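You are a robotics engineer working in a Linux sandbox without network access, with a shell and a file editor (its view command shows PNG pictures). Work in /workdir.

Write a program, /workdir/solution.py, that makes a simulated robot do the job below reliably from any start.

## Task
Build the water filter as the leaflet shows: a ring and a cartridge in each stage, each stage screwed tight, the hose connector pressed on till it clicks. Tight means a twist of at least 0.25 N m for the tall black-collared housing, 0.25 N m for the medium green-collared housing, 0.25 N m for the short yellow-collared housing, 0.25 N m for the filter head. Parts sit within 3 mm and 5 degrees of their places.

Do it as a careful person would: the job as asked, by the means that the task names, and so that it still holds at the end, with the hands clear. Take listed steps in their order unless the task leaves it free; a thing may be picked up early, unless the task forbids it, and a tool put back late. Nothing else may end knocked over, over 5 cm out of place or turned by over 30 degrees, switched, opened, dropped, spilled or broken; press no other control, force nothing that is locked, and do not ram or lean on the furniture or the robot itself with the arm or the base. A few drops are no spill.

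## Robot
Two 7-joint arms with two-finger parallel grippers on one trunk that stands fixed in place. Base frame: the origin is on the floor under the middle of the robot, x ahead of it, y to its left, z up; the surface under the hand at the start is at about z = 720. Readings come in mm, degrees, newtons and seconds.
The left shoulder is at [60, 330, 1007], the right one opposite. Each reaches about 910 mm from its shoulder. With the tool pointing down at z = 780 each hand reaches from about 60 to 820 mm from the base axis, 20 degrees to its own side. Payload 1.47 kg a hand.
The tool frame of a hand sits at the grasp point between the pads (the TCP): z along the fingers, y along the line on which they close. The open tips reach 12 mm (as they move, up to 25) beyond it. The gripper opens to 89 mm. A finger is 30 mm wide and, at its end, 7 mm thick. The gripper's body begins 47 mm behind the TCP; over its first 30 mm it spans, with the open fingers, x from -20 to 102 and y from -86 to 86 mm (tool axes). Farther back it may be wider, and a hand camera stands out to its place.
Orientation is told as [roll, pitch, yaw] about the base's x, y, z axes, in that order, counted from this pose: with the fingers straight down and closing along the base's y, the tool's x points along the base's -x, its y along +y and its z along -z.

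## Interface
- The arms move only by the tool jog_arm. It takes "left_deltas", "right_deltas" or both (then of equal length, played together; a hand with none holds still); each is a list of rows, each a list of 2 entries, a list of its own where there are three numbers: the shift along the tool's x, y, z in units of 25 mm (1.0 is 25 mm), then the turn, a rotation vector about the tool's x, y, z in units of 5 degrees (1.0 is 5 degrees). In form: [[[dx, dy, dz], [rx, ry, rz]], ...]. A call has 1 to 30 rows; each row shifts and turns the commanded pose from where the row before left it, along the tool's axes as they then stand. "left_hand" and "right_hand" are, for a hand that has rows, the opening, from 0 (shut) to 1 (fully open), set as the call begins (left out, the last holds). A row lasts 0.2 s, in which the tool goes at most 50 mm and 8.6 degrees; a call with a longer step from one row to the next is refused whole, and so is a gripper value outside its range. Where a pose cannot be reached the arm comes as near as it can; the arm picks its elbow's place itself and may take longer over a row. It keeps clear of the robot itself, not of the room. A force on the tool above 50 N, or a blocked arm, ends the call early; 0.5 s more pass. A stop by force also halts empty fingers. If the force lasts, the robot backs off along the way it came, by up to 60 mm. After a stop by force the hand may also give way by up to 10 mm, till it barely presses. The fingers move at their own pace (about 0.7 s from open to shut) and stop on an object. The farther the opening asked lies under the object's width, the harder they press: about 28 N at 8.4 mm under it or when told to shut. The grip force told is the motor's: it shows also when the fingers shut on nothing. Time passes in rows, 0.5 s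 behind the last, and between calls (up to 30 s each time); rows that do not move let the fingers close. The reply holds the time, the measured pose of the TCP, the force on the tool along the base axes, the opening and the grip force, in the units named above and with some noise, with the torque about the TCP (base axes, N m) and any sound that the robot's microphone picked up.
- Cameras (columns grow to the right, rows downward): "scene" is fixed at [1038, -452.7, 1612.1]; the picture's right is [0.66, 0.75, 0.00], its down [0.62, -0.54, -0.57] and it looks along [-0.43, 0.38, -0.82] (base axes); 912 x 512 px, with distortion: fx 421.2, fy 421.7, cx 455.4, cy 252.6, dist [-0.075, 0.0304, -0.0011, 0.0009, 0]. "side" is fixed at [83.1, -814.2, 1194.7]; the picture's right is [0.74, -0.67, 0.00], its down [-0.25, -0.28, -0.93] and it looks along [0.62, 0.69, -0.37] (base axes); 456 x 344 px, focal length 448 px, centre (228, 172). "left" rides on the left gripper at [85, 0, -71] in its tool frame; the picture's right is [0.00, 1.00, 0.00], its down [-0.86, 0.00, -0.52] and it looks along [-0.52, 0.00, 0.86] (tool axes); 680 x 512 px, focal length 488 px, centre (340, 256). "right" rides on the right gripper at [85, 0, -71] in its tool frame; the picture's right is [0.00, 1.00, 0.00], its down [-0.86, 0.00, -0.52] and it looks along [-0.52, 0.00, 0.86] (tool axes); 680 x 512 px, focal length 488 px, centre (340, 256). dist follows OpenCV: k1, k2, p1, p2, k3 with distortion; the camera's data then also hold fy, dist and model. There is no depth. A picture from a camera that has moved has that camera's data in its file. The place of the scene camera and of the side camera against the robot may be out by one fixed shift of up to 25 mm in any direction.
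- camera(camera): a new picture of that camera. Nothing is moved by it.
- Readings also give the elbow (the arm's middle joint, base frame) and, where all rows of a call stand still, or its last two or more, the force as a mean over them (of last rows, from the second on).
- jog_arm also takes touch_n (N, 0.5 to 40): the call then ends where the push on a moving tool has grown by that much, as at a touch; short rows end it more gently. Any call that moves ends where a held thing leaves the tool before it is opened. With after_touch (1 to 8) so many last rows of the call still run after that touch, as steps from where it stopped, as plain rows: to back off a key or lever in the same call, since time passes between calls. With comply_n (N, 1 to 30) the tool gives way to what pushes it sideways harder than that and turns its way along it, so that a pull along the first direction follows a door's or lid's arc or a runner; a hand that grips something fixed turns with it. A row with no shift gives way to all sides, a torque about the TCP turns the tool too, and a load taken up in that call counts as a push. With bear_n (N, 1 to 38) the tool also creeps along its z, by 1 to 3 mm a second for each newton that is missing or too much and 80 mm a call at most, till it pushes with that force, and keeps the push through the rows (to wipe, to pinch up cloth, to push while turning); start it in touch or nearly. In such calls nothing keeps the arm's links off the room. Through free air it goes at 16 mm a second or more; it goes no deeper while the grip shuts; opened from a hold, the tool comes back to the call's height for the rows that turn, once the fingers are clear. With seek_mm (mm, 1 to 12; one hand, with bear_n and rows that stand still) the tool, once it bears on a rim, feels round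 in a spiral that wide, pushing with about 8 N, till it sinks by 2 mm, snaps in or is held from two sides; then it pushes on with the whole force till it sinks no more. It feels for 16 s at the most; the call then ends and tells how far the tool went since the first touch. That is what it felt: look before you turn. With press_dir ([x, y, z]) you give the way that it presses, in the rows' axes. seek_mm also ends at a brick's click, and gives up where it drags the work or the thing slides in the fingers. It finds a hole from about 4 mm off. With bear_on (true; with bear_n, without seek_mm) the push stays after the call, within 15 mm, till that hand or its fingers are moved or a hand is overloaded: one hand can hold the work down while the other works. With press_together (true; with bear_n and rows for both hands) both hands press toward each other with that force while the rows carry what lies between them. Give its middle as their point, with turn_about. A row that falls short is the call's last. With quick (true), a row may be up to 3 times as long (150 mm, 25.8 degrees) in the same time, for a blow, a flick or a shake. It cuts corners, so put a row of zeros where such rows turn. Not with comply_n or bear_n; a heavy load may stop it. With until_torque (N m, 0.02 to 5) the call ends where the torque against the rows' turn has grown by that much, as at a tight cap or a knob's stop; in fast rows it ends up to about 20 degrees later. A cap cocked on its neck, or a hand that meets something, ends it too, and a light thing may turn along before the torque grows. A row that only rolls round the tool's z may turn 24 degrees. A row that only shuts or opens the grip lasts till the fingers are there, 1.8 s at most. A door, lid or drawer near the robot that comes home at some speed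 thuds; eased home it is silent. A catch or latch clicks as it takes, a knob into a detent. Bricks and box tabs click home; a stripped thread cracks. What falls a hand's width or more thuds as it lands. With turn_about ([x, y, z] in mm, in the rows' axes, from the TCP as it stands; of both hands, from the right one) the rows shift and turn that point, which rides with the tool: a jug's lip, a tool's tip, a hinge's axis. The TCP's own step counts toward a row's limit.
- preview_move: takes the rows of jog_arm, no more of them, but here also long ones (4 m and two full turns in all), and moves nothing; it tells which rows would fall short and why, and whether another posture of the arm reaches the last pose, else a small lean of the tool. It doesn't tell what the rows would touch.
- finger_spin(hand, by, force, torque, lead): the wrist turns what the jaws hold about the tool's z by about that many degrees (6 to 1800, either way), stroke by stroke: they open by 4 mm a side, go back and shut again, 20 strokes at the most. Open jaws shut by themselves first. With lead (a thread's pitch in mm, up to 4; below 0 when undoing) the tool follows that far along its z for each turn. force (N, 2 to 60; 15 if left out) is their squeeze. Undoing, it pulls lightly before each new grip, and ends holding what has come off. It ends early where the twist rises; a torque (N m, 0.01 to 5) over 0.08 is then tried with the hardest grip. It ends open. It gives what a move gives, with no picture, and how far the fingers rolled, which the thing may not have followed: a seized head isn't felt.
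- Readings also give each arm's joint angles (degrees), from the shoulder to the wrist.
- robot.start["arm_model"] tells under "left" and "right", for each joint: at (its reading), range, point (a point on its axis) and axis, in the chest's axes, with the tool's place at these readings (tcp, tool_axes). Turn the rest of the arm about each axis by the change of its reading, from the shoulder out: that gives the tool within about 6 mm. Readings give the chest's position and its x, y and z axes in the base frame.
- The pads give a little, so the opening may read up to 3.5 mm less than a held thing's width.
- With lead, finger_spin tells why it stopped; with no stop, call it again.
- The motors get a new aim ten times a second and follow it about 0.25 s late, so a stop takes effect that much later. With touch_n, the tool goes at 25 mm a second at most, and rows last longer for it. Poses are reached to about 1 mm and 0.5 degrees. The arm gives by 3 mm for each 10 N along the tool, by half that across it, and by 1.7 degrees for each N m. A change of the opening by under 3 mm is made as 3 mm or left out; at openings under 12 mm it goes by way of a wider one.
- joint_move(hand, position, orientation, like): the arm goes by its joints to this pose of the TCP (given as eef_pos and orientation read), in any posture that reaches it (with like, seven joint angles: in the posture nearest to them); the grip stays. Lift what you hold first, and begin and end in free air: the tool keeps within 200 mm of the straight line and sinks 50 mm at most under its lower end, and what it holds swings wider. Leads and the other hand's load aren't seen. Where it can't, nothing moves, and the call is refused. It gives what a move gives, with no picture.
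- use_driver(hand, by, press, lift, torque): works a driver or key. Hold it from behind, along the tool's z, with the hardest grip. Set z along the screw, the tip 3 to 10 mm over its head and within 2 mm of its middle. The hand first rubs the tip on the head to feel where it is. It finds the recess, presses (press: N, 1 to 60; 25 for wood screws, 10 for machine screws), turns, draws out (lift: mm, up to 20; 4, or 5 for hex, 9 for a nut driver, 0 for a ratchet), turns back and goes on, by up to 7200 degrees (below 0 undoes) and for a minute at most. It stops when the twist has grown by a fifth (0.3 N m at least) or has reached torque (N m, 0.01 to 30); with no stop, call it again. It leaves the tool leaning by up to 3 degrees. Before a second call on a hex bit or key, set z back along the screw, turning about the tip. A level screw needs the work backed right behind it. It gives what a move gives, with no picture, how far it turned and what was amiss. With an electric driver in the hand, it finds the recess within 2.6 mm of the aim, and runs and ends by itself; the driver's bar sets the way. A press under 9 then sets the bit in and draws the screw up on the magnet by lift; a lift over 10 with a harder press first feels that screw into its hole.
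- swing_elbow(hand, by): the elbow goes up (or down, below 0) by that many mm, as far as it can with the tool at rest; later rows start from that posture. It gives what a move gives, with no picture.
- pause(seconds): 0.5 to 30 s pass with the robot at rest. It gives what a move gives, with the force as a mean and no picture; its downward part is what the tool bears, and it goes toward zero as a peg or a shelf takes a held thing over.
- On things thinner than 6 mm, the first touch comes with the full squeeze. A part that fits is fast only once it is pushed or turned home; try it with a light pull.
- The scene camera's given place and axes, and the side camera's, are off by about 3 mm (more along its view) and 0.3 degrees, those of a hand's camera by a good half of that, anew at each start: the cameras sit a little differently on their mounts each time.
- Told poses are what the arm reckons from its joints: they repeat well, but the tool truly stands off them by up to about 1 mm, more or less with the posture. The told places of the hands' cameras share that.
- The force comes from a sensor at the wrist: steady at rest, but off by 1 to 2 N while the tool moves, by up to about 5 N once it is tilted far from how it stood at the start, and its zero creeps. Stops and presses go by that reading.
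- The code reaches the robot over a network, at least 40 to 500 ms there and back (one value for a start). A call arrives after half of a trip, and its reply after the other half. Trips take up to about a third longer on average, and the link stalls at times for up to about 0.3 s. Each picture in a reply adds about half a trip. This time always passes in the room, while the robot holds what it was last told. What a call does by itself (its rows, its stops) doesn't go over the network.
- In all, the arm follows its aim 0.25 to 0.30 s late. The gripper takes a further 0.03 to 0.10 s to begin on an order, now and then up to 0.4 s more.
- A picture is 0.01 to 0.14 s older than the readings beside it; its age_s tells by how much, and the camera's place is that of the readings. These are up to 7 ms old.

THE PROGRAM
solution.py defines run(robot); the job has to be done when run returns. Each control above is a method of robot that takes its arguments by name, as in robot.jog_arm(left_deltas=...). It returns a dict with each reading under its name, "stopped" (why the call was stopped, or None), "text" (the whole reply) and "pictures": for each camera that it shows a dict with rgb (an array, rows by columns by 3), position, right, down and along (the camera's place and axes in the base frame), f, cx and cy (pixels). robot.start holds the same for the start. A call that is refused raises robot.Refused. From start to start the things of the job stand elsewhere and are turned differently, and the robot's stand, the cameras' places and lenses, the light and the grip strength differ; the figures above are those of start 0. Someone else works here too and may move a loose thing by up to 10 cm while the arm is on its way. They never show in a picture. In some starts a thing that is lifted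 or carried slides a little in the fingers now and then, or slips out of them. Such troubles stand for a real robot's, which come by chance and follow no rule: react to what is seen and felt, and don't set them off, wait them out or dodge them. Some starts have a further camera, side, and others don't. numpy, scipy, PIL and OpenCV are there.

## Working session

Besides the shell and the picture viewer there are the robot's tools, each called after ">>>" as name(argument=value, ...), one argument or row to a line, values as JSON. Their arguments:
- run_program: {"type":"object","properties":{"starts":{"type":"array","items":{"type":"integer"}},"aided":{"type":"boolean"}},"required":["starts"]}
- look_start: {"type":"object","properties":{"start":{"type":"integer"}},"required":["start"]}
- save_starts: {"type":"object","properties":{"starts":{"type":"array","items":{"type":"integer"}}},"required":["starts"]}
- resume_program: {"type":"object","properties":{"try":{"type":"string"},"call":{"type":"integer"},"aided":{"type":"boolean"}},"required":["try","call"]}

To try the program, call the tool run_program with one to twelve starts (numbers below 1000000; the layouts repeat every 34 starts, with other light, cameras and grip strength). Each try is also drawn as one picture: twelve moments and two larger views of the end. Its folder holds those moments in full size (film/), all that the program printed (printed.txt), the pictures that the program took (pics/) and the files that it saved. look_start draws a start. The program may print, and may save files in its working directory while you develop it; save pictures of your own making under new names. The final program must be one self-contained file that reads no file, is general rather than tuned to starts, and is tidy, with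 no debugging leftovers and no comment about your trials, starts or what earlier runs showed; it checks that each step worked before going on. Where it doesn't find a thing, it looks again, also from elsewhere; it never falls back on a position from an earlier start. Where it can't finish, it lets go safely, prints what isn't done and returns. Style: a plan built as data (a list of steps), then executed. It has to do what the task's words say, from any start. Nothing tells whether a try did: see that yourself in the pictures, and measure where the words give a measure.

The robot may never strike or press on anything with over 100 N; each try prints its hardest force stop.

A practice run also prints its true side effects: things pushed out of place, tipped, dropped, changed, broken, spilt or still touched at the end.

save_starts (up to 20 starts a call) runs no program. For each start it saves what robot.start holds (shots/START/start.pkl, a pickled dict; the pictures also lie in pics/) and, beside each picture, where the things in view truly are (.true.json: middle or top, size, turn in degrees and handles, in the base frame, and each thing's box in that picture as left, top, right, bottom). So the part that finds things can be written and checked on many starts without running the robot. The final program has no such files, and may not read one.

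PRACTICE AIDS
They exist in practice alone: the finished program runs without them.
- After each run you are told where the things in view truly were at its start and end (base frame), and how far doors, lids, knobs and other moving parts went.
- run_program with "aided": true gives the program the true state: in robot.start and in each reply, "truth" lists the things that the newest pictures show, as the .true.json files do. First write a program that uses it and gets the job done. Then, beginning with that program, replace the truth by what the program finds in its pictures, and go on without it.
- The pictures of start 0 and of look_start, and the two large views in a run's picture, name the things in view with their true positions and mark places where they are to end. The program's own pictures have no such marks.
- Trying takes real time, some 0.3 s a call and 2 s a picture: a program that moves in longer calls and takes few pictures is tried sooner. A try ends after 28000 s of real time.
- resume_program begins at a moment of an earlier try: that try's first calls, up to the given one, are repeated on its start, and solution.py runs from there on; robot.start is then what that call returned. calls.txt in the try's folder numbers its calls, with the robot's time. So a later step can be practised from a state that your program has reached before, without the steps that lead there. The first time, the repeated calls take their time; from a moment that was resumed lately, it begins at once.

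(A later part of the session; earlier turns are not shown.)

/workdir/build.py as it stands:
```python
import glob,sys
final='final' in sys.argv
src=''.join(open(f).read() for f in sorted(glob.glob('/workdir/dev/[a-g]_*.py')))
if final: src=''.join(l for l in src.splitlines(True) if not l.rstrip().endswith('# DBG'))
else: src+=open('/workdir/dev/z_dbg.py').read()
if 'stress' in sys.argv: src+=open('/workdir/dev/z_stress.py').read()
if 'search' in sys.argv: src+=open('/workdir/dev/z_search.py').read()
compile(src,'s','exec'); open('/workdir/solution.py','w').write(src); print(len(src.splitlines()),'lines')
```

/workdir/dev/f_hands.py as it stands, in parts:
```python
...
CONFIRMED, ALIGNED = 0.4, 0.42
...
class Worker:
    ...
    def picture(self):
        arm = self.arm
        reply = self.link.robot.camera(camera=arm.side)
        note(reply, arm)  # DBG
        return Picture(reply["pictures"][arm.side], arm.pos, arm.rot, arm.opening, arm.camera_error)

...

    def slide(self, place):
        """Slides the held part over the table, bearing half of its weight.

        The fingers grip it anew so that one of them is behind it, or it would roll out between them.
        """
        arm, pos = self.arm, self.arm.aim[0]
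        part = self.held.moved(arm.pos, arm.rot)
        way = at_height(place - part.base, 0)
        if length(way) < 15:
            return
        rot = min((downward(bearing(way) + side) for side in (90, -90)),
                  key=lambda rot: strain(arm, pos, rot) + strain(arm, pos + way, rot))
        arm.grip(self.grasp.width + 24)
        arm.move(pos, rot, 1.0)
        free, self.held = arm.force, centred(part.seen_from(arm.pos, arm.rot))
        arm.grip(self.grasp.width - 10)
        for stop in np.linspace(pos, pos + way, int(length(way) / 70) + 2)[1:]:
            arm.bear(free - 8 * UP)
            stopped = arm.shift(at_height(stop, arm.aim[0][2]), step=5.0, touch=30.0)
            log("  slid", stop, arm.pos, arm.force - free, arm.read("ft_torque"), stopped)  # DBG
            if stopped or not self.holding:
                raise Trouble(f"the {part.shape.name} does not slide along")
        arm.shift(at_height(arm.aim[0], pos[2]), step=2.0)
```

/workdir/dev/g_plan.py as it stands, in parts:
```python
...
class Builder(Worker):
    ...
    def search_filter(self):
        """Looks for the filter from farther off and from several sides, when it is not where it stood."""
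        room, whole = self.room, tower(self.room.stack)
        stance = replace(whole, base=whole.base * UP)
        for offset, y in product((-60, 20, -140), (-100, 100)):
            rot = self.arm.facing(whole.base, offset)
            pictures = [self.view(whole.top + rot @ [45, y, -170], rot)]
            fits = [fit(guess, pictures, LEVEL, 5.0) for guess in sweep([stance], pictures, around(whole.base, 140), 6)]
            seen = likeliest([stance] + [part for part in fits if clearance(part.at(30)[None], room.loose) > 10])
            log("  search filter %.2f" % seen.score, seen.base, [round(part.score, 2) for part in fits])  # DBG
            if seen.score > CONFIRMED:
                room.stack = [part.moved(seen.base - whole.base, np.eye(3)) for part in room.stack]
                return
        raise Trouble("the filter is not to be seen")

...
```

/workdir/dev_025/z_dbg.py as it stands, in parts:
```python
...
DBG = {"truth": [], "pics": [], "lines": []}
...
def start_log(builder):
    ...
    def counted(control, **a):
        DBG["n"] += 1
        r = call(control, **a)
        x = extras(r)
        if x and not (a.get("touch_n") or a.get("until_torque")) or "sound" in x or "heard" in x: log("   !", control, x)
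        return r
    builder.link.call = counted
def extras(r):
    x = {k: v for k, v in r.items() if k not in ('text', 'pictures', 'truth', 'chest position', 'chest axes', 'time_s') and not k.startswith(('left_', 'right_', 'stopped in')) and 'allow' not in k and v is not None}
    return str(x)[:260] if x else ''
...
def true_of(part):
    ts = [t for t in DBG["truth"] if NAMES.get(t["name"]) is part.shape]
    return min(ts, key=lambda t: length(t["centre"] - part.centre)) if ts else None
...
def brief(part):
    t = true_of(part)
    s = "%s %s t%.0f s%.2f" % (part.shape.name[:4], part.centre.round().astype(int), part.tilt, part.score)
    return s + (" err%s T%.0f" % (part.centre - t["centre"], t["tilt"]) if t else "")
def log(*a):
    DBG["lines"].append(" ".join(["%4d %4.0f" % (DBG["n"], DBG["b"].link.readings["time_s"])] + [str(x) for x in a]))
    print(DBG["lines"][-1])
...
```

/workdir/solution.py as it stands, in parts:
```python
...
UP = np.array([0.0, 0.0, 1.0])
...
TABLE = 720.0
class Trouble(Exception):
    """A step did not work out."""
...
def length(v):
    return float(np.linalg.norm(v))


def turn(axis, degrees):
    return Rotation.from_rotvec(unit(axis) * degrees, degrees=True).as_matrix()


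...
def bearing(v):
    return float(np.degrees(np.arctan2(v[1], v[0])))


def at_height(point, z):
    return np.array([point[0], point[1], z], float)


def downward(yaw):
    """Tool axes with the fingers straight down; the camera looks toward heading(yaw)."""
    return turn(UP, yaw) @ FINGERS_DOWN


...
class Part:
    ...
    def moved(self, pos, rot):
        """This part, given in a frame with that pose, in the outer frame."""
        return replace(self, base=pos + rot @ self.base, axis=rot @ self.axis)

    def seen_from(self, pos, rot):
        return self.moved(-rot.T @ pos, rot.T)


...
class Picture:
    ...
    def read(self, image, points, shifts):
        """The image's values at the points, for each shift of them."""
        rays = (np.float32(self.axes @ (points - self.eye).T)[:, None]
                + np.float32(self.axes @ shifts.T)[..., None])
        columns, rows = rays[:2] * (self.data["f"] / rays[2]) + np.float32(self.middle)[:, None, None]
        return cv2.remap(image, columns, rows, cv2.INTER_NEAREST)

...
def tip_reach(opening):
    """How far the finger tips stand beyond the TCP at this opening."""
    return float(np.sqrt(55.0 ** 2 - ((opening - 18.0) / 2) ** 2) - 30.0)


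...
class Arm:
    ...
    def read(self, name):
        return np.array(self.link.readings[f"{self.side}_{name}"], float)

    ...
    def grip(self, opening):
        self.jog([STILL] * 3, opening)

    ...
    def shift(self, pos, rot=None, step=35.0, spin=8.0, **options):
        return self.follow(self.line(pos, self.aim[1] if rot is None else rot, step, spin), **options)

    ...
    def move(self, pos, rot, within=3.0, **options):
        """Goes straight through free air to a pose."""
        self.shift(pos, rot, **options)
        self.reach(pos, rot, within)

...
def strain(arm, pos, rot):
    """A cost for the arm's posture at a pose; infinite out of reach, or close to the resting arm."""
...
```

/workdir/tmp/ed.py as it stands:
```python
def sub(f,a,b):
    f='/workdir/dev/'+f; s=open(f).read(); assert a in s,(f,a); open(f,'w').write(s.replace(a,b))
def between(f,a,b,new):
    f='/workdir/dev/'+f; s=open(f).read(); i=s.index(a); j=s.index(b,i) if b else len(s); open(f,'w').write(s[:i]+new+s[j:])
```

```bash
cd /workdir; for s in 65 69 71 72 73 74 75 77 79 80 81; do echo "== $s"; grep -E "slid|^set_out|grasp.*w 42|! jog" runs/026_start$s/printed.txt | awk '$1<100 || $1 ~ /set_out/' | cut -c1-190; done
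```

```text
== 65
  22   75   grasp left top cost 0.0 lean 0 w 42 
  40  103   slid [630.1 175.7 798.1] [631.4 174.3 798.7] [ 3.2  0.3 -2.7] [-0.1  0.3 -0. ] False
  43  109   slid [570.9 175.7 798.1] [570.5 175.4 798.7] [  0.1  -1.1 -10.2] [-0.  -0.2 -0.1] False
  46  115   slid [511.7 175.7 798.1] [511.3 175.3 798.9] [  0.4   0.2 -11.1] [-0.1 -0.1  0. ] False
  48  120   slid [452.5 175.7 798.1] [452.3 175.1 798.6] [-0.1 -0.7 -8.9] [ 0.  -0.1  0. ] False
  60  140   slid [452.8 123.  798.1] [453.4 126.4 799.6] [ 0.1  5.8 -1. ] [ 0.2 -0.1  0.1] False
  63  146   slid [453.1  70.4 798.1] [452.   70.7 800.4] [ 0.   1.  -8.6] [ 0. -0. -0.] False
== 69
  22   63   grasp left top cost 0.0 lean 0 w 42 
  37   87   slid [567.5 171.5 798.1] [569.9 172.7 798.4] [ 3.8  0.4 -3. ] [ 0.  -0.2  0.1] False
  41   94   slid [508.8 171.5 798.1] [508.  171.4 798.6] [ 0.4  0.  -8.7] [-0.1  0.2 -0.1] False
  42   97   slid [450.2 171.6 798.1] [448.8 171.5 798.5] [ 0.5  0.  -9.8] [-0.1  0.2 -0. ] False
  43  101   slid [391.5 171.7 798.1] [389.9 171.5 798.3] [ -0.2  -0.8 -10.1] [-0.1 -0.1  0. ] False
  55  121   slid [392.5 120.8 798.1] [390.8 139.3 799.4] [-0.1 -4.3 -4. ] [-0.1  0.  -0. ] True
set_out foot: the foot does not slide along
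  62  129   grasp left top cost 0.2 lean 0 w 42 
  81  158   slid [392.6  70.3 798.1] [393.   72.4 796.2] [-1.1  3.7 -5.4] [0.1 0.  0.1] False
== 71
  22   69   grasp left top cost 0.0 lean 0 w 42 
  39  100   slid [578.6 120.  798.1] [580.6 120.2 798.4] [ 3.   0.9 -7.8] [ 0.1  0.1 -0.1] False
  44  109   slid [517.4 120.1 798.1] [519.1 121.6 798.4] [ 3.5  1.3 -3.5] [-0.1  0.2 -0.1] False
  51  121   slid [456.3 120.2 798.1] [455.7 121.4 798.5] [  0.2   0.  -11.9] [-0. -0.  0.] False
  53  126   slid [395.2 120.3 798.1] [395.2 121.7 798.6] [ 0.6 -1.5 -7.8] [ 0.   0.2 -0. ] False
  64  147   slid [395.5  69.1 798.1] [395.2  74.  796.6] [-0.2  5.  -2. ] [ 0.1  0.1 -0.1] False
== 72
  22   84   grasp left top cost 0.0 lean 0 w 42 
  39  113   slid [637.3  86.9 798.1] [641.   90.3 801.9] [ 5.3  1.7 -5.6] [ 0.   0.2 -0. ] False
  46  124   slid [571.6  86.8 798.1] [574.9  88.6 804.8] [ 6.4 -0.2 -8.1] [-0.1 -0.1  0.1] False
  52  132   slid [505.9  86.8 798.1] [562.3  88.5 808.6] [ 0.   0.1 -0.1] [-0.  0.  0.] True
set_out foot: the foot does not slide along
  59  140   grasp left top cost 0.0 lean 0 w 42 
  77  170   slid [508.3  92.2 798.1] [512.1  91.4 800.7] [ 5.3  0.8 -5.4] [-0.1 -0.  -0.1] False
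  83  181   slid [440.   91.9 798.1] [444.   91.5 803.2] [ 6.2  0.7 -5.7] [-0.1 -0.2  0. ] False
  95  202   slid [433.2  70.1 798.1] [433.6  74.6 796.1] [ 1.4  6.  -8.8] [-0.1  0.1 -0.1] False
== 73
  22   77   grasp left top cost 0.0 lean 0 w 42 
  38  103   slid [593.4 167.4 798.1] [593.7 167.7 798.3] [ 2.9  0.4 -4. ] [-0.   0.4 -0.1] False
  43  112   slid [529.6 167.5 798.1] [528.3 167.4 798.3] [-0.9  0.5 -7.9] [-0.  -0.1 -0. ] False
  44  115   slid [465.8 167.6 798.1] [465.  167.8 798.2] [-0.7  0.  -8.9] [-0.1 -0.1 -0.1] False
  45  119   slid [402.  167.6 798.1] [400.8 167.9 798.2] [ -0.4  -1.2 -10.1] [-0.1  0.1 -0. ] False
  56  138   slid [402.2 119.1 798.1] [402.  121.2 799.3] [-0.1  4.3 -3.7] [0.2 0.  0.1] False
  62  148   slid [402.3  70.6 798.1] [400.9  72.  799.4] [-1.   3.  -6.1] [ 0.1 -0.   0. ] False
== 74
  21   55   grasp right top cost 0.0 lean 0 w 42 
  37   83   slid [587.  -45.2 798.1] [591.  -47.4 798.4] [ 4.5 -1.9 -8.5] [0.  0.2 0.1] False
  43   93   slid [519.9 -45.4 798.1] [522.  -46.9 798.5] [  4.8  -0.7 -11.2] [-0.1 -0.1 -0. ] False
  48  102   slid [452.7 -45.5 798.1] [455.1 -46.1 798.3] [ 5.5 -1.  -2.8] [ 0.  -0.1  0.1] False
  55  113   slid [385.5 -45.7 798.1] [385.7 -46.8 798.6] [ 3.1 -1.  -5.7] [0.1 0.1 0. ] False
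  67  134   slid [385.3 -19.9 798.1] [384.9 -22.1 797. ] [ 0.8 -2.7 -6.9] [0.1 0.  0. ] False
== 75
  22   69   grasp left top cost 0.0 lean 0 w 42 
  38   98   slid [631.2 107.7 798.1] [633.7 108.9 798.6] [ 2.7  1.8 -3.8] [ 0.1  0.3 -0.1] False
  43  108   slid [571.2 107.8 798.1] [572.3 107.4 798.7] [ 0.5  1.  -8.6] [ 0.1 -0.3  0. ] False
  44  111   slid [511.2 107.9 798.1] [511.5 107.6 798.3] [ -0.1  -0.3 -10.6] [ 0.1 -0.1 -0. ] False
  48  119   slid [451.2 108.  798.1] [452.  107.  798.4] [-0.1 -1.  -9.8] [-0.1  0.   0. ] False
  56  135   slid [449.3  70.5 798.1] [449.2  73.5 797. ] [  0.7   4.5 -10.7] [ 0.1 -0.1 -0. ] False
== 77
  21   69   grasp right top cost 0.0 lean 0 w 42 
  40  107   slid [631.3 -41.7 798.1] [634.8 -43.9 801.9] [ 6.1 -1.1 -6.9] [-0.   0.1 -0. ] False
  47  120   slid [570.1 -41.6 798.1] [573.8 -41.1 804.6] [ 6.5 -0.3 -6.6] [ 0.1 -0.2 -0.1] False
  54  131   slid [508.9 -41.5 798.1] [559.4 -40.8 808.9] [-0.1  0.2  0.3] [0. 0. 0.] True
set_out foot: the foot does not slide along
  61  142   grasp right top cost 0.2 lean 0 w 42 
  79  177   slid [508.7 -41.7 798.1] [512.7 -41.5 802.6] [ 5.5 -0.5 -8.9] [ 0.   0.1 -0.1] False
  87  192   slid [447.4 -41.7 798.1] [449.5 -41.1 809. ] [0.1 0.  0.2] [ 0. -0.  0.] True
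set_out foot: the foot does not slide along
== 79
  22   84   grasp left top cost 0.0 lean 0 w 42 
  36  108   slid [631.2  17.8 798.1] [632.6  19.6 796.8] [  3.4   0.  -12.3] [ 0.  -0.1  0. ] False
  42  117   slid [569.4  17.8 798.1] [571.4  19.1 795.8] [  3.4   0.5 -10.4] [ 0.1  0.  -0. ] False
  49  128   slid [507.5  17.7 798.1] [508.4  19.1 796.2] [ 1.1  0.  -8.4] [ 0.1 -0.1  0.1] False
  50  132   slid [445.7  17.6 798.1] [445.5  19.3 796.4] [ 0.6  0.1 -8.7] [-0.   0.1 -0.1] False
== 80
  22   62   grasp left top cost 0.0 lean 0 w 42 
  36   87   slid [577.7 118.4 798.1] [579.3 118.6 798.8] [ 3.   0.7 -5.6] [ 0.1  0.2 -0.1] False
  39   93   slid [515.7 118.3 798.1] [515.  118.3 798.8] [  0.1   0.1 -12. ] [0. 0. 0.] False
  41   98   slid [453.7 118.2 798.1] [453.2 118.3 798.9] [-0.7  1.4 -8.8] [-0.  -0.1  0.1] False
  42  102   slid [391.6 118.1 798.1] [391.3 118.2 798.5] [  0.6   0.2 -10.9] [-0.1 -0.   0. ] False
  53  122   slid [392.9  70.3 798.1] [393.6  73.  799. ] [ 0.8  6.1 -0.3] [ 0.1  0.  -0.2] False
== 81
  22   83   grasp left top cost 0.0 lean 0 w 42 
  37  110   slid [631.5 126.5 798.1] [631.9 127.4 798.2] [ 2.6  1.2 -6.3] [0.  0.1 0. ] False
  41  118   slid [569.2 126.5 798.1] [568.3 125.8 798.2] [  0.2  -0.7 -10.3] [0.  0.1 0. ] False
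  43  123   slid [506.8 126.5 798.1] [506.5 125.4 798.1] [ 0.9  0.1 -9.3] [-0.   0.1  0. ] False
  44  126   slid [444.5 126.5 798.1] [444.1 125.8 798.2] [  0.7   0.1 -10.8] [-0.  0.  0.] False
  56  149   slid [445.7  70.7 798.1] [446.5  73.6 799.6] [ 0.   3.6 -4.3] [ 0.   0.1 -0.1] False
```

```bash
cd /workdir; grep -B8 "TEST.*FAILED the filter" runs/026_start75/printed.txt | cut -c1-200; cat runs/026_*/printed.txt | grep "search filter" | awk '{print $5}' | sort -n | tr '\n' ' '
```

```text
 275  544   grip w 10.1 of 10.8 short -0.4 [-1.  -0.3  3.5]
 277  546   hold ring [ 614 -176  765] t0 s0.71 err[-1.   0.1  0.6] T0 exp ring [ 613 -178  765] t1 s0.90 err[-2.1 -1.7  1. ] T0 d [0.3 2.  0.4] ang 0.6
 281  554   search filter 0.30 [451.5  73.4 720. ] [0.3, 0.13, 0.12, 0.08, 0.13, 0.1]
 283  557   search filter 0.29 [451.1  73.4 720. ] [0.29, 0.18, 0.06, 0.09, 0.07, 0.07]
 286  566   search filter 0.32 [451.5  74.6 720. ] [0.32, 0.11, 0.09, 0.09, 0.07, 0.1]
 288  570   search filter 0.26 [452.2  74.  720. ] [0.26, 0.11, 0.09, 0.12, 0.11]
 290  577   search filter 0.32 [450.3  73.4 720. ] [0.32, 0.08, 0.09, 0.12, 0.12, 0.07]
 292  580   search filter 0.37 [449.8  73.7 720. ] [0.37, 0.1, 0.08]
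 292  580   search TEST ('h', 4) [-10.9 -57.    0. ] FAILED the filter is not to be seen
0.26 0.29 0.30 0.30 0.32 0.32 0.36 0.37 0.38 0.39 0.39 0.40 0.40 0.41 0.41 0.41 0.42 0.42 0.42 0.42 0.47 0.47 0.48 0.49 0.49 0.49 0.50 0.50 0.50 0.50 0.51 0.51 0.52 0.52 0.52 0.52 0.53 0.53 0.55 0.55 0.55 0.55 0.58 0.58 0.59 0.61 0.61 0.62 0.64 0.66 0.67 0.68 0.70 0.72 0.73 0.74 0.76 0.78 
```

```bash
cd /workdir; sed -n 44,60p runs/026_start69/calls.txt | cut -c1-260; ls runs/026_start69 | head; cat runs/026_*/printed.txt | grep "search filter" | sed 's/.*\] \[//' | tr -d ']' | python3 -c "
import sys
v=[sorted(map(float,l.split(',')))[::-1] for l in sys.stdin if l.strip()]
print(sorted(x[1] for x in v if len(x)>1)[-15:])"; for d in runs/023_* runs/024_*; do echo $d; grep -E "slid|bears|^set_out" $d/printed.txt | cut -c1-170; done
```

```text
44 102.3 s jog_arm
45 104.6 s jog_arm
46 107.9 s jog_arm
47 109.6 s jog_arm
48 111.0 s jog_arm
49 112.2 s jog_arm
50 113.3 s jog_arm
51 114.5 s jog_arm
52 115.7 s jog_arm
53 116.8 s jog_arm
54 119.4 s jog_arm
55 120.6 s jog_arm
56 121.8 s jog_arm
57 123.5 s jog_arm
58 125.3 s jog_arm
59 127.2 s jog_arm
60 127.2 s camera
calls.txt
data.pkl
film
film.png
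pics
printed.txt
solution.py
[0.14, 0.15, 0.15, 0.15, 0.15, 0.16, 0.16, 0.16, 0.16, 0.16, 0.16, 0.16, 0.17, 0.18, 0.31]
runs/023_start19
  30   93   bears [-1.1 -2.9 -2.5]
  32  101   slid [-249.5    0.     0. ] [503.5 -43.  800.6] [ 0.   0.3 -0.2] [-0.1 -0.   0. ] [  19.6   24.8   14.1  114.4   -8.9   41.8 -110.7]
set_out foot: the foot does not slide along
  54  132   bears [ 1.1  1.3 -5. ]
  56  138   slid [-147.9   -0.     0. ] [432.3 -55.  800.1] [ 0.2  0.1 -0.3] [-0.  0. -0.] [  17.1   15.    19.3  129.8   -8.3   36.2 -117.7]
set_out foot: the foot does not slide along
  79  170   bears [ 0.  -2.5 -2.6]
  80  175   slid [-77.3  -0.    0. ] [390.8 -62.9 796.9] [ 4.2 -0.2 -2.4] [-0.2  0.1  0.1] [  17.3    9.7   21.3  137.8   -6.5   33.5 -116.2]
  82  178   slid [-1.5 43.3  0. ] [387.6 -44.6 796.2] [ 0.   7.1 -0.4] [0.2 0.1 0.1] [  18.9   11.6   21.9  135.4   -7.7   34.8 -112.8]
set_out foot: the foot does not slide along
  97  201   bears [ 0.1 -2.8 -4.8]
  98  203   slid [-14.2  -0.    0. ] [392.4 -49.7 797.9] [ 5.3  0.1 -2.5] [-0.1 -0.1 -0.1] [  17.9   10.9   22.   136.    -7.8   33.9 -114.1]
 100  206   slid [-3.4 29.9  0. ] [386.6 -27.5 796. ] [-1.3  5.3 -0.2] [ 0.1  0.  -0.1] [  20.    13.3   22.6  133.2   -9.1   35.3 -110.5]
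set_out foot: the foot does not slide along
runs/023_start20
  30  104   bears [-3.8  0.  -1.9]
  32  108   slid [-239.    0.    0.] [620.6  38.3 797.2] [-7.6  3.1  2.7] [ 0.1 -0.1 -0.1] [  9.9  44.7  23.5  84.6 -20.4  54.6 139.5]
set_out foot: the foot does not slide along
  49  137   bears [-3.2  0.3 -1.9]
  51  141   slid [-226.9   -0.1    0. ] [599.4  41.7 797. ] [-7.3  2.4  2.3] [ 0.  -0.1 -0.1] [ 10.2  40.5  22.5  91.6 -19.2  51.3 140.4]
set_out foot: the foot does not slide along
  66  168   bears [-2.9 -0.5 -2.4]
  68  172   slid [-205.6    0.     0. ] [579.6  44.8 797.2] [-9.7  2.8  3.2] [ 0.1 -0.1 -0.1] [ 10.2  37.4  22.2  96.5 -17.7  49.8 139.8]
set_out foot: the foot does not slide along
 100  226   bears [-3.7  0.3  0.8]
 102  231   slid [-94.    0.1   0. ] [438.5  41.1 797.8] [-5.7  0.8  2.4] [-0.   0.5 -0. ] [ 11.9  18.3  25.5 126.6 -12.8  37.4 137.1]
set_out foot: the foot does not slide along
 117  258   bears [-1.9 -1.7 -4.3]
 119  262   slid [-44.6  -0.3   0. ] [421.7  44.5 797.7] [-9.8  3.9  1.7] [0.2 0.2 0.3] [ 13.6  16.1  24.7 129.4 -11.3  37.1 136.7]
set_out foot: the foot does not slide along
runs/023_start31
  31   97   bears [-0.7 -2.5 -4.1]
  33  100   slid [-236.8    0.1    0. ] [662.7 182.  796.7] [-11.7   1.1   3.3] [-0.1  0.5 -0.1] [  0.3  41.8  17.4  87.7 -14.9  53.  132.8]
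set_out foot: the foot does not slide along
  50  127   bears [ 0.9 -1.1 -4.1]
  52  133   slid [-212.2    0.1    0. ] [566.7 181.2 797.3] [-9.5  3.6 -0.2] [ 0.   0.1 -0. ] [ -0.2  25.8  17.8 113.9 -12.2  42.3 134.9]
set_out foot: the foot does not slide along
  67  157   bears [-1.  -2.1 -4.8]
  69  162   slid [-117.2    0.     0. ] [497.3 174.7 796.4] [-9.4  0.   2. ] [-0.1  0.  -0.1] [  0.4  15.9  19.  129.3  -8.6  36.2 135.9]
set_out foot: the foot does not slide along
  85  187   bears [ 0.8 -2.2 -1.8]
  86  190   slid [-47.1  -0.1   0. ] [454.4 171.  797.6] [ 6.3  1.  -2. ] [-0.1  0.1  0. ] [  2.5   9.2  19.2 138.3  -5.8  32.8 136.2]
  88  197   slid [  -1.9 -101.7    0. ] [454.3  67.8 801. ] [0.1 0.3 0.2] [-0.1  0.   0. ] [ 12.5  16.6  21.1 127.6  -9.9  36.8 150.3]
set_out foot: the foot does not slide along
runs/023_start33
  30   94   bears [ 4.2 -0.3 -3.1]
  33  105   slid [-241.9   -0.     0. ] [441.3 131.7 795.5] [-6.9  0.2  4.1] [-0.  0. -0.] [  1.3  11.1  25.8 136.7  -9.3  33.8 144.8]
set_out foot: the foot does not slide along
  50  130   bears [ 2.  -1.2 -6.6]
  51  133   slid [-49.2  -0.1   0. ] [399.  118.  796.4] [ 5.  -0.1 -3.2] [ 0.1 -0.1  0. ] [  4.2   5.5  27.4 143.6  -4.9  31.3 135.5]
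  52  136   slid [ -0.8 -47.3   0. ] [396.3  74.7 795.3] [ 2.   6.  -1.9] [ 0.1 -0.2  0.1] [  8.6  10.   28.1 138.3  -8.7  33.3 143.6]
runs/023_start57
  30   70   bears [ 0.1 -0.3 -1. ]
  32   76   slid [-239.6   -0.     0. ] [533.2 -20.2 800.4] [-0.9  0.1 -0.2] [0.1 0.  0. ] [  20.9   30.7   13.7  105.1   -9.7   45.  -110.5]
set_out foot: the foot does not slide along
  54  106   bears [ 2.   1.6 -4.3]
  56  113   slid [-164.7   -0.1    0. ] [451.3 -33.  799.8] [ 0.1  0.5 -0.4] [-0.1  0.   0. ] [  19.7   19.5   17.8  123.2   -9.3   38.7 -116.2]
set_out foot: the foot does not slide along
  80  145   bears [ 1.1  1.  -5.6]
  81  149   slid [-86.4   0.    0. ] [404.1 -42.  798. ] [ 5.7  0.7 -2.2] [-0.  -0.   0.1] [  19.    13.2   20.8  132.9   -8.4   35.  -113.7]
  83  152   slid [-2.8 22.3  0. ] [398.9 -30.9 797.3] [-0.6  4.8 -3.4] [-0.1  0.2  0.1] [  20.    14.2   21.3  131.4   -9.1   36.4 -112. ]
set_out foot: the foot does not slide along
runs/023_start59
  32  117   bears [-3.3 -0.9 -2. ]
  34  121   slid [-251.7    0.     0. ] [671.2 136.4 796.2] [-8.9  1.4  2. ] [-0.1  0.5 -0.1] [  4.   46.2  19.   80.8 -16.9  56.1 137.5]
set_out foot: the foot does not slide along
  51  155   bears [-0.1 -2.9 -2.2]
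  53  160   slid [-220.6    0.1    0. ] [628.2 138.7 796.1] [-10.3   1.    4.9] [ 0.   0.2 -0. ] [  3.2  38.1  18.6  94.6 -14.9  49.9 138.4]
set_out foot: the foot does not slide along
  68  190   bears [-2.2 -2.3 -3.5]
  70  200   slid [-178.1    0.     0. ] [455.8 138.2 796.3] [ 2.9  1.4 -2.8] [ 0.   0.  -0.1] [  3.8  12.2  21.9 134.6  -8.4  34.5 142.2]
  72  204   slid [ -3.9 -69.    0. ] [454.1 117.7 796.4] [-1.8 -7.5  0. ] [-0.2  0.1 -0.1] [  6.   13.6  22.1 132.7  -9.2  35.5 145.1]
set_out foot: the foot does not slide along
  87  234   bears [-3.  -2.  -2.6]
  88  236   slid [-4.8  0.   0. ] [456.  110.5 797.8] [ 5.1 -1.9 -7.4] [-0.   0.1 -0. ] [  7.   13.9  21.7 132.   -8.3  35.3 135. ]
  89  240   slid [ -4.2 -40.    0. ] [450.   76.3 796.2] [0.6 6.4 0.3] [ 0.   0.2 -0.1] [ 11.1  16.5  21.9 128.6 -10.1  37.  140.8]
runs/023_start62
  31   83   bears [ 4.7  0.2 -3. ]
  33   88   slid [-221.6   -0.1    0. ] [554.3 115.8 795.9] [-5.1  1.4  3.2] [ 0.1 -0.1  0. ] [  3.2  28.4  21.9 111.1 -15.5  43.7 144.7]
set_out foot: the foot does not slide along
  49  116   bears [ 4.1 -0.5 -3.7]
  51  122   slid [-155.7   -0.     0. ] [478.5 110.9 795.7] [-5.9  2.1  3.4] [ 0.1 -0.2  0.1] [  2.6  18.1  25.2 127.2 -12.9  37.3 137.3]
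set_out foot: the foot does not slide along
  67  149   bears [ 1.6 -0.9 -5.3]
  69  153   slid [-79.3   0.    0. ] [455.9 108.3 796.8] [-9.1  2.3  2.3] [ 0.1 -0.1  0.1] [  4.4  14.7  24.6 131.5 -10.6  35.6 137.3]
set_out foot: the foot does not slide along
  84  179   bears [ 4.6 -0.1 -4.7]
  85  183   slid [-56.   0.   0.] [399.6 109.3 796.1] [ 5.2  0.6 -9.4] [ 0.  -0.2  0. ] [  6.4   6.6  26.2 142.2  -5.7  32.1 137.4]
  86  186   slid [  0.4 -39.    0. ] [397.9  73.9 795.9] [-0.5  7.1 -4.1] [ 0.1 -0.1  0. ] [ 10.1  10.3  26.7 137.6  -8.9  34.  144.2]
runs/023_start8
  49  110   bears [ 5.2  0.  -1.6]
  51  115   slid [-160.    -0.1    0. ] [552.5 158.2 798.8] [-5.8  0.8  2.9] [ 0.1 -0.   0.1] [  1.   24.6  19.4 115.9 -13.   41.4 139. ]
set_out foot: the foot does not slide along
  67  143   bears [ 4.7  0.  -3.7]
  69  149   slid [-108.5   -0.1    0. ] [457.1 155.6 798.5] [-6.7  3.3  2.4] [ 0.1 -0.2  0.2] [  1.2  10.8  22.3 136.2  -8.3  33.9 140.5]
set_out foot: the foot does not slide along
  84  176   bears [ 3.2 -0.5 -6. ]
  85  178   slid [-14.4  -0.1   0. ] [447.  149.8 797.8] [ 5.3  0.3 -7.6] [ 0.1 -0.3  0. ] [  2.3   9.7  22.3 137.8  -7.   33.2 130.4]
  87  184   slid [ -1.6 -79.9   0. ] [442.6  68.4 800.1] [ 0.6 -0.5  0. ] [ 0.  0. -0.] [ 10.5  15.6  23.8 129.5 -10.4  36.5 141.8]
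set_out foot: the foot does not slide along
runs/024_start19
  33   99   bears [-0.5  1.8 -9.6] [-1.5 -0.3  0.9]
  35  111   slid [-249.9   -0.1    0. ] [395.2 -44.9 804.1] [ 6.8  0.  -6.3] [ 0.  -0.   0.1] [ 34.9   9.7   5.4 135.6  -1.7  33.7 -48.1] False
  45  127   bears [-2.5 -3.  -6.8] [ 1.1 -2.7  1.7]
  46  129   slid [-6.6 25.1  0. ] [384.2 -23.2 799.2] [ 0.5 -3.9 -9.7] [-0.  0.  0.] [ 43.6  11.9  -0.2 133.2   0.   35.2  28.7] False
runs/024_start20
  38  117   bears [-1.1 -1.3 -9.6] [-1.7 -0.8  0.1]
  40  129   slid [-238.8   -0.7    0. ] [395.4  33.1 799. ] [ 3.7 -0.9 -5.6] [-0.1 -0.2  0. ] [  8.5  14.   32.6 133.4 -12.8  34.9 141.1] False
runs/024_start31
  36  104   bears [ 1.9 -0.4 -8.8] [-0.6  0.1 -0.2]
  38  116   slid [-236.8    0.1    0. ] [454.7 178.6 798.2] [ 2.6  1.3 -5.5] [ 0.   0.2 -0. ] [ -8.5   9.6  29.  138.3  -8.3  33.7 117. ] False
  49  135   bears [-1.1  0.8 -7. ] [-1.7  3.3  1.7]
  50  140   slid [  -1.6 -107.9    0. ] [451.   77.5 798.4] [ 1.1  5.3 -1.7] [ 0.5 -0.   0.1] [ -6.3  19.6  39.5 128.  -20.3  39.   47.4] False
runs/024_start57
  37   81   bears [-0.2 -0.5 -8.2] [-1.4  0.1  0.5]
  39   92   slid [-239.8    0.5    0. ] [404.8 -20.2 803.3] [ 7.2 -1.8 -6.1] [-0.  -0.1 -0.1] [ 38.4  13.5   3.5 130.2  -1.5  35.7 -46.5] False
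runs/024_start59
  33  120   bears [-1.8  0.2 -9.2] [-1.4  0.2 -0.2]
  35  133   slid [-251.8   -0.2    0. ] [453.8 132.2 798.4] [ 1.3 -0.5 -5.6] [-0.   0.3 -0.1] [ -3.4  12.7  29.7 134.5 -10.9  34.8 124.7] False
  46  156   bears [  0.3  -0.9 -10.2] [-0.7  2.4  2.1]
  47  161   slid [ -2.1 -61.4   0. ] [448.9  76.4 799.4] [ 0.3  3.6 -3.7] [ 0.1  0.  -0.1] [ -8.8  19.8  42.  128.5 -21.   38.8  46.2] False
```

```bash
cd /workdir; cat > tmp/e.py <<'EOF'
exec(open('/workdir/tmp/ed.py').read())
between('f_hands.py','    def slide(self, place):',None,'''    def slide(self, place):
        """Pushes the held part over the table with one finger behind it and the other just ahead of it."""
        arm, (height, width) = self.arm, self.held.shape.hold
        part = self.held.moved(arm.pos, arm.rot)
        way = at_height(place - part.base, 0)
        if length(way) < 15:
            return
        options = [(20.0, *arm.aim)]
        for side, lean in product((90, -90), (0, -8, 8, -16, 16)):
            rot = turn(way, lean) @ downward(bearing(way) + side)
            pos = at_height(part.top, TABLE + height + abs(lean) / 6) - tip_reach(width) * rot[:, 2]
            options.append((abs(lean) / 8 + strain(arm, pos, rot) + strain(arm, pos + way, rot), pos, rot))
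        cost, pos, rot = min(options, key=lambda option: option[0])
        if cost < 20:
            self.held = part.seen_from(pos, rot)
            arm.shift(pos + 10 * UP, rot, spin=6.0, opening=width + 24) if False else None
            arm.grip(width + 24)
            arm.shift(pos + 8 * UP, rot)
            arm.move(pos, rot, 1.0, step=4.0)
            arm.grip(width + 3 if LOOSE else width - 10)
        free = arm.force  # DBG
        for stop in np.linspace(pos, pos + way, int(length(way) / 70) + 2)[1:]:
            stopped = arm.shift(stop, step=5.0, touch=35.0)
            log("  slid", stop, arm.pos, arm.force - free, arm.read("ft_torque"), "w %.1f" % arm.opening, stopped, DBG.get("why"))  # DBG
            if stopped:
                raise Trouble(f"the {part.shape.name} does not slide along")
        self.picture()
        log("  after", brief(self.held.moved(arm.pos, arm.rot)), true_of(part))
        arm.grip(width - 10)

''')
sub('f_hands.py','''            arm.shift(pos + 10 * UP, rot, spin=6.0, opening=width + 24) if False else None
''','')
sub('g_plan.py','if seen.score > CONFIRMED:\n                room.stack','if seen.score > 0.25:\n                room.stack')
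sub('z_dbg.py','''        x = extras(r)
''','''        x = extras(r)
        if r.get("stopped"): DBG["why"] = r["stopped"][:110]
''')
EOF
python3 tmp/e.py; python3 build.py; cat >> solution.py <<'EOF'
LOOSE = True
PLAN = PLAN[:2]
EOF
```

```text
1972 lines
```

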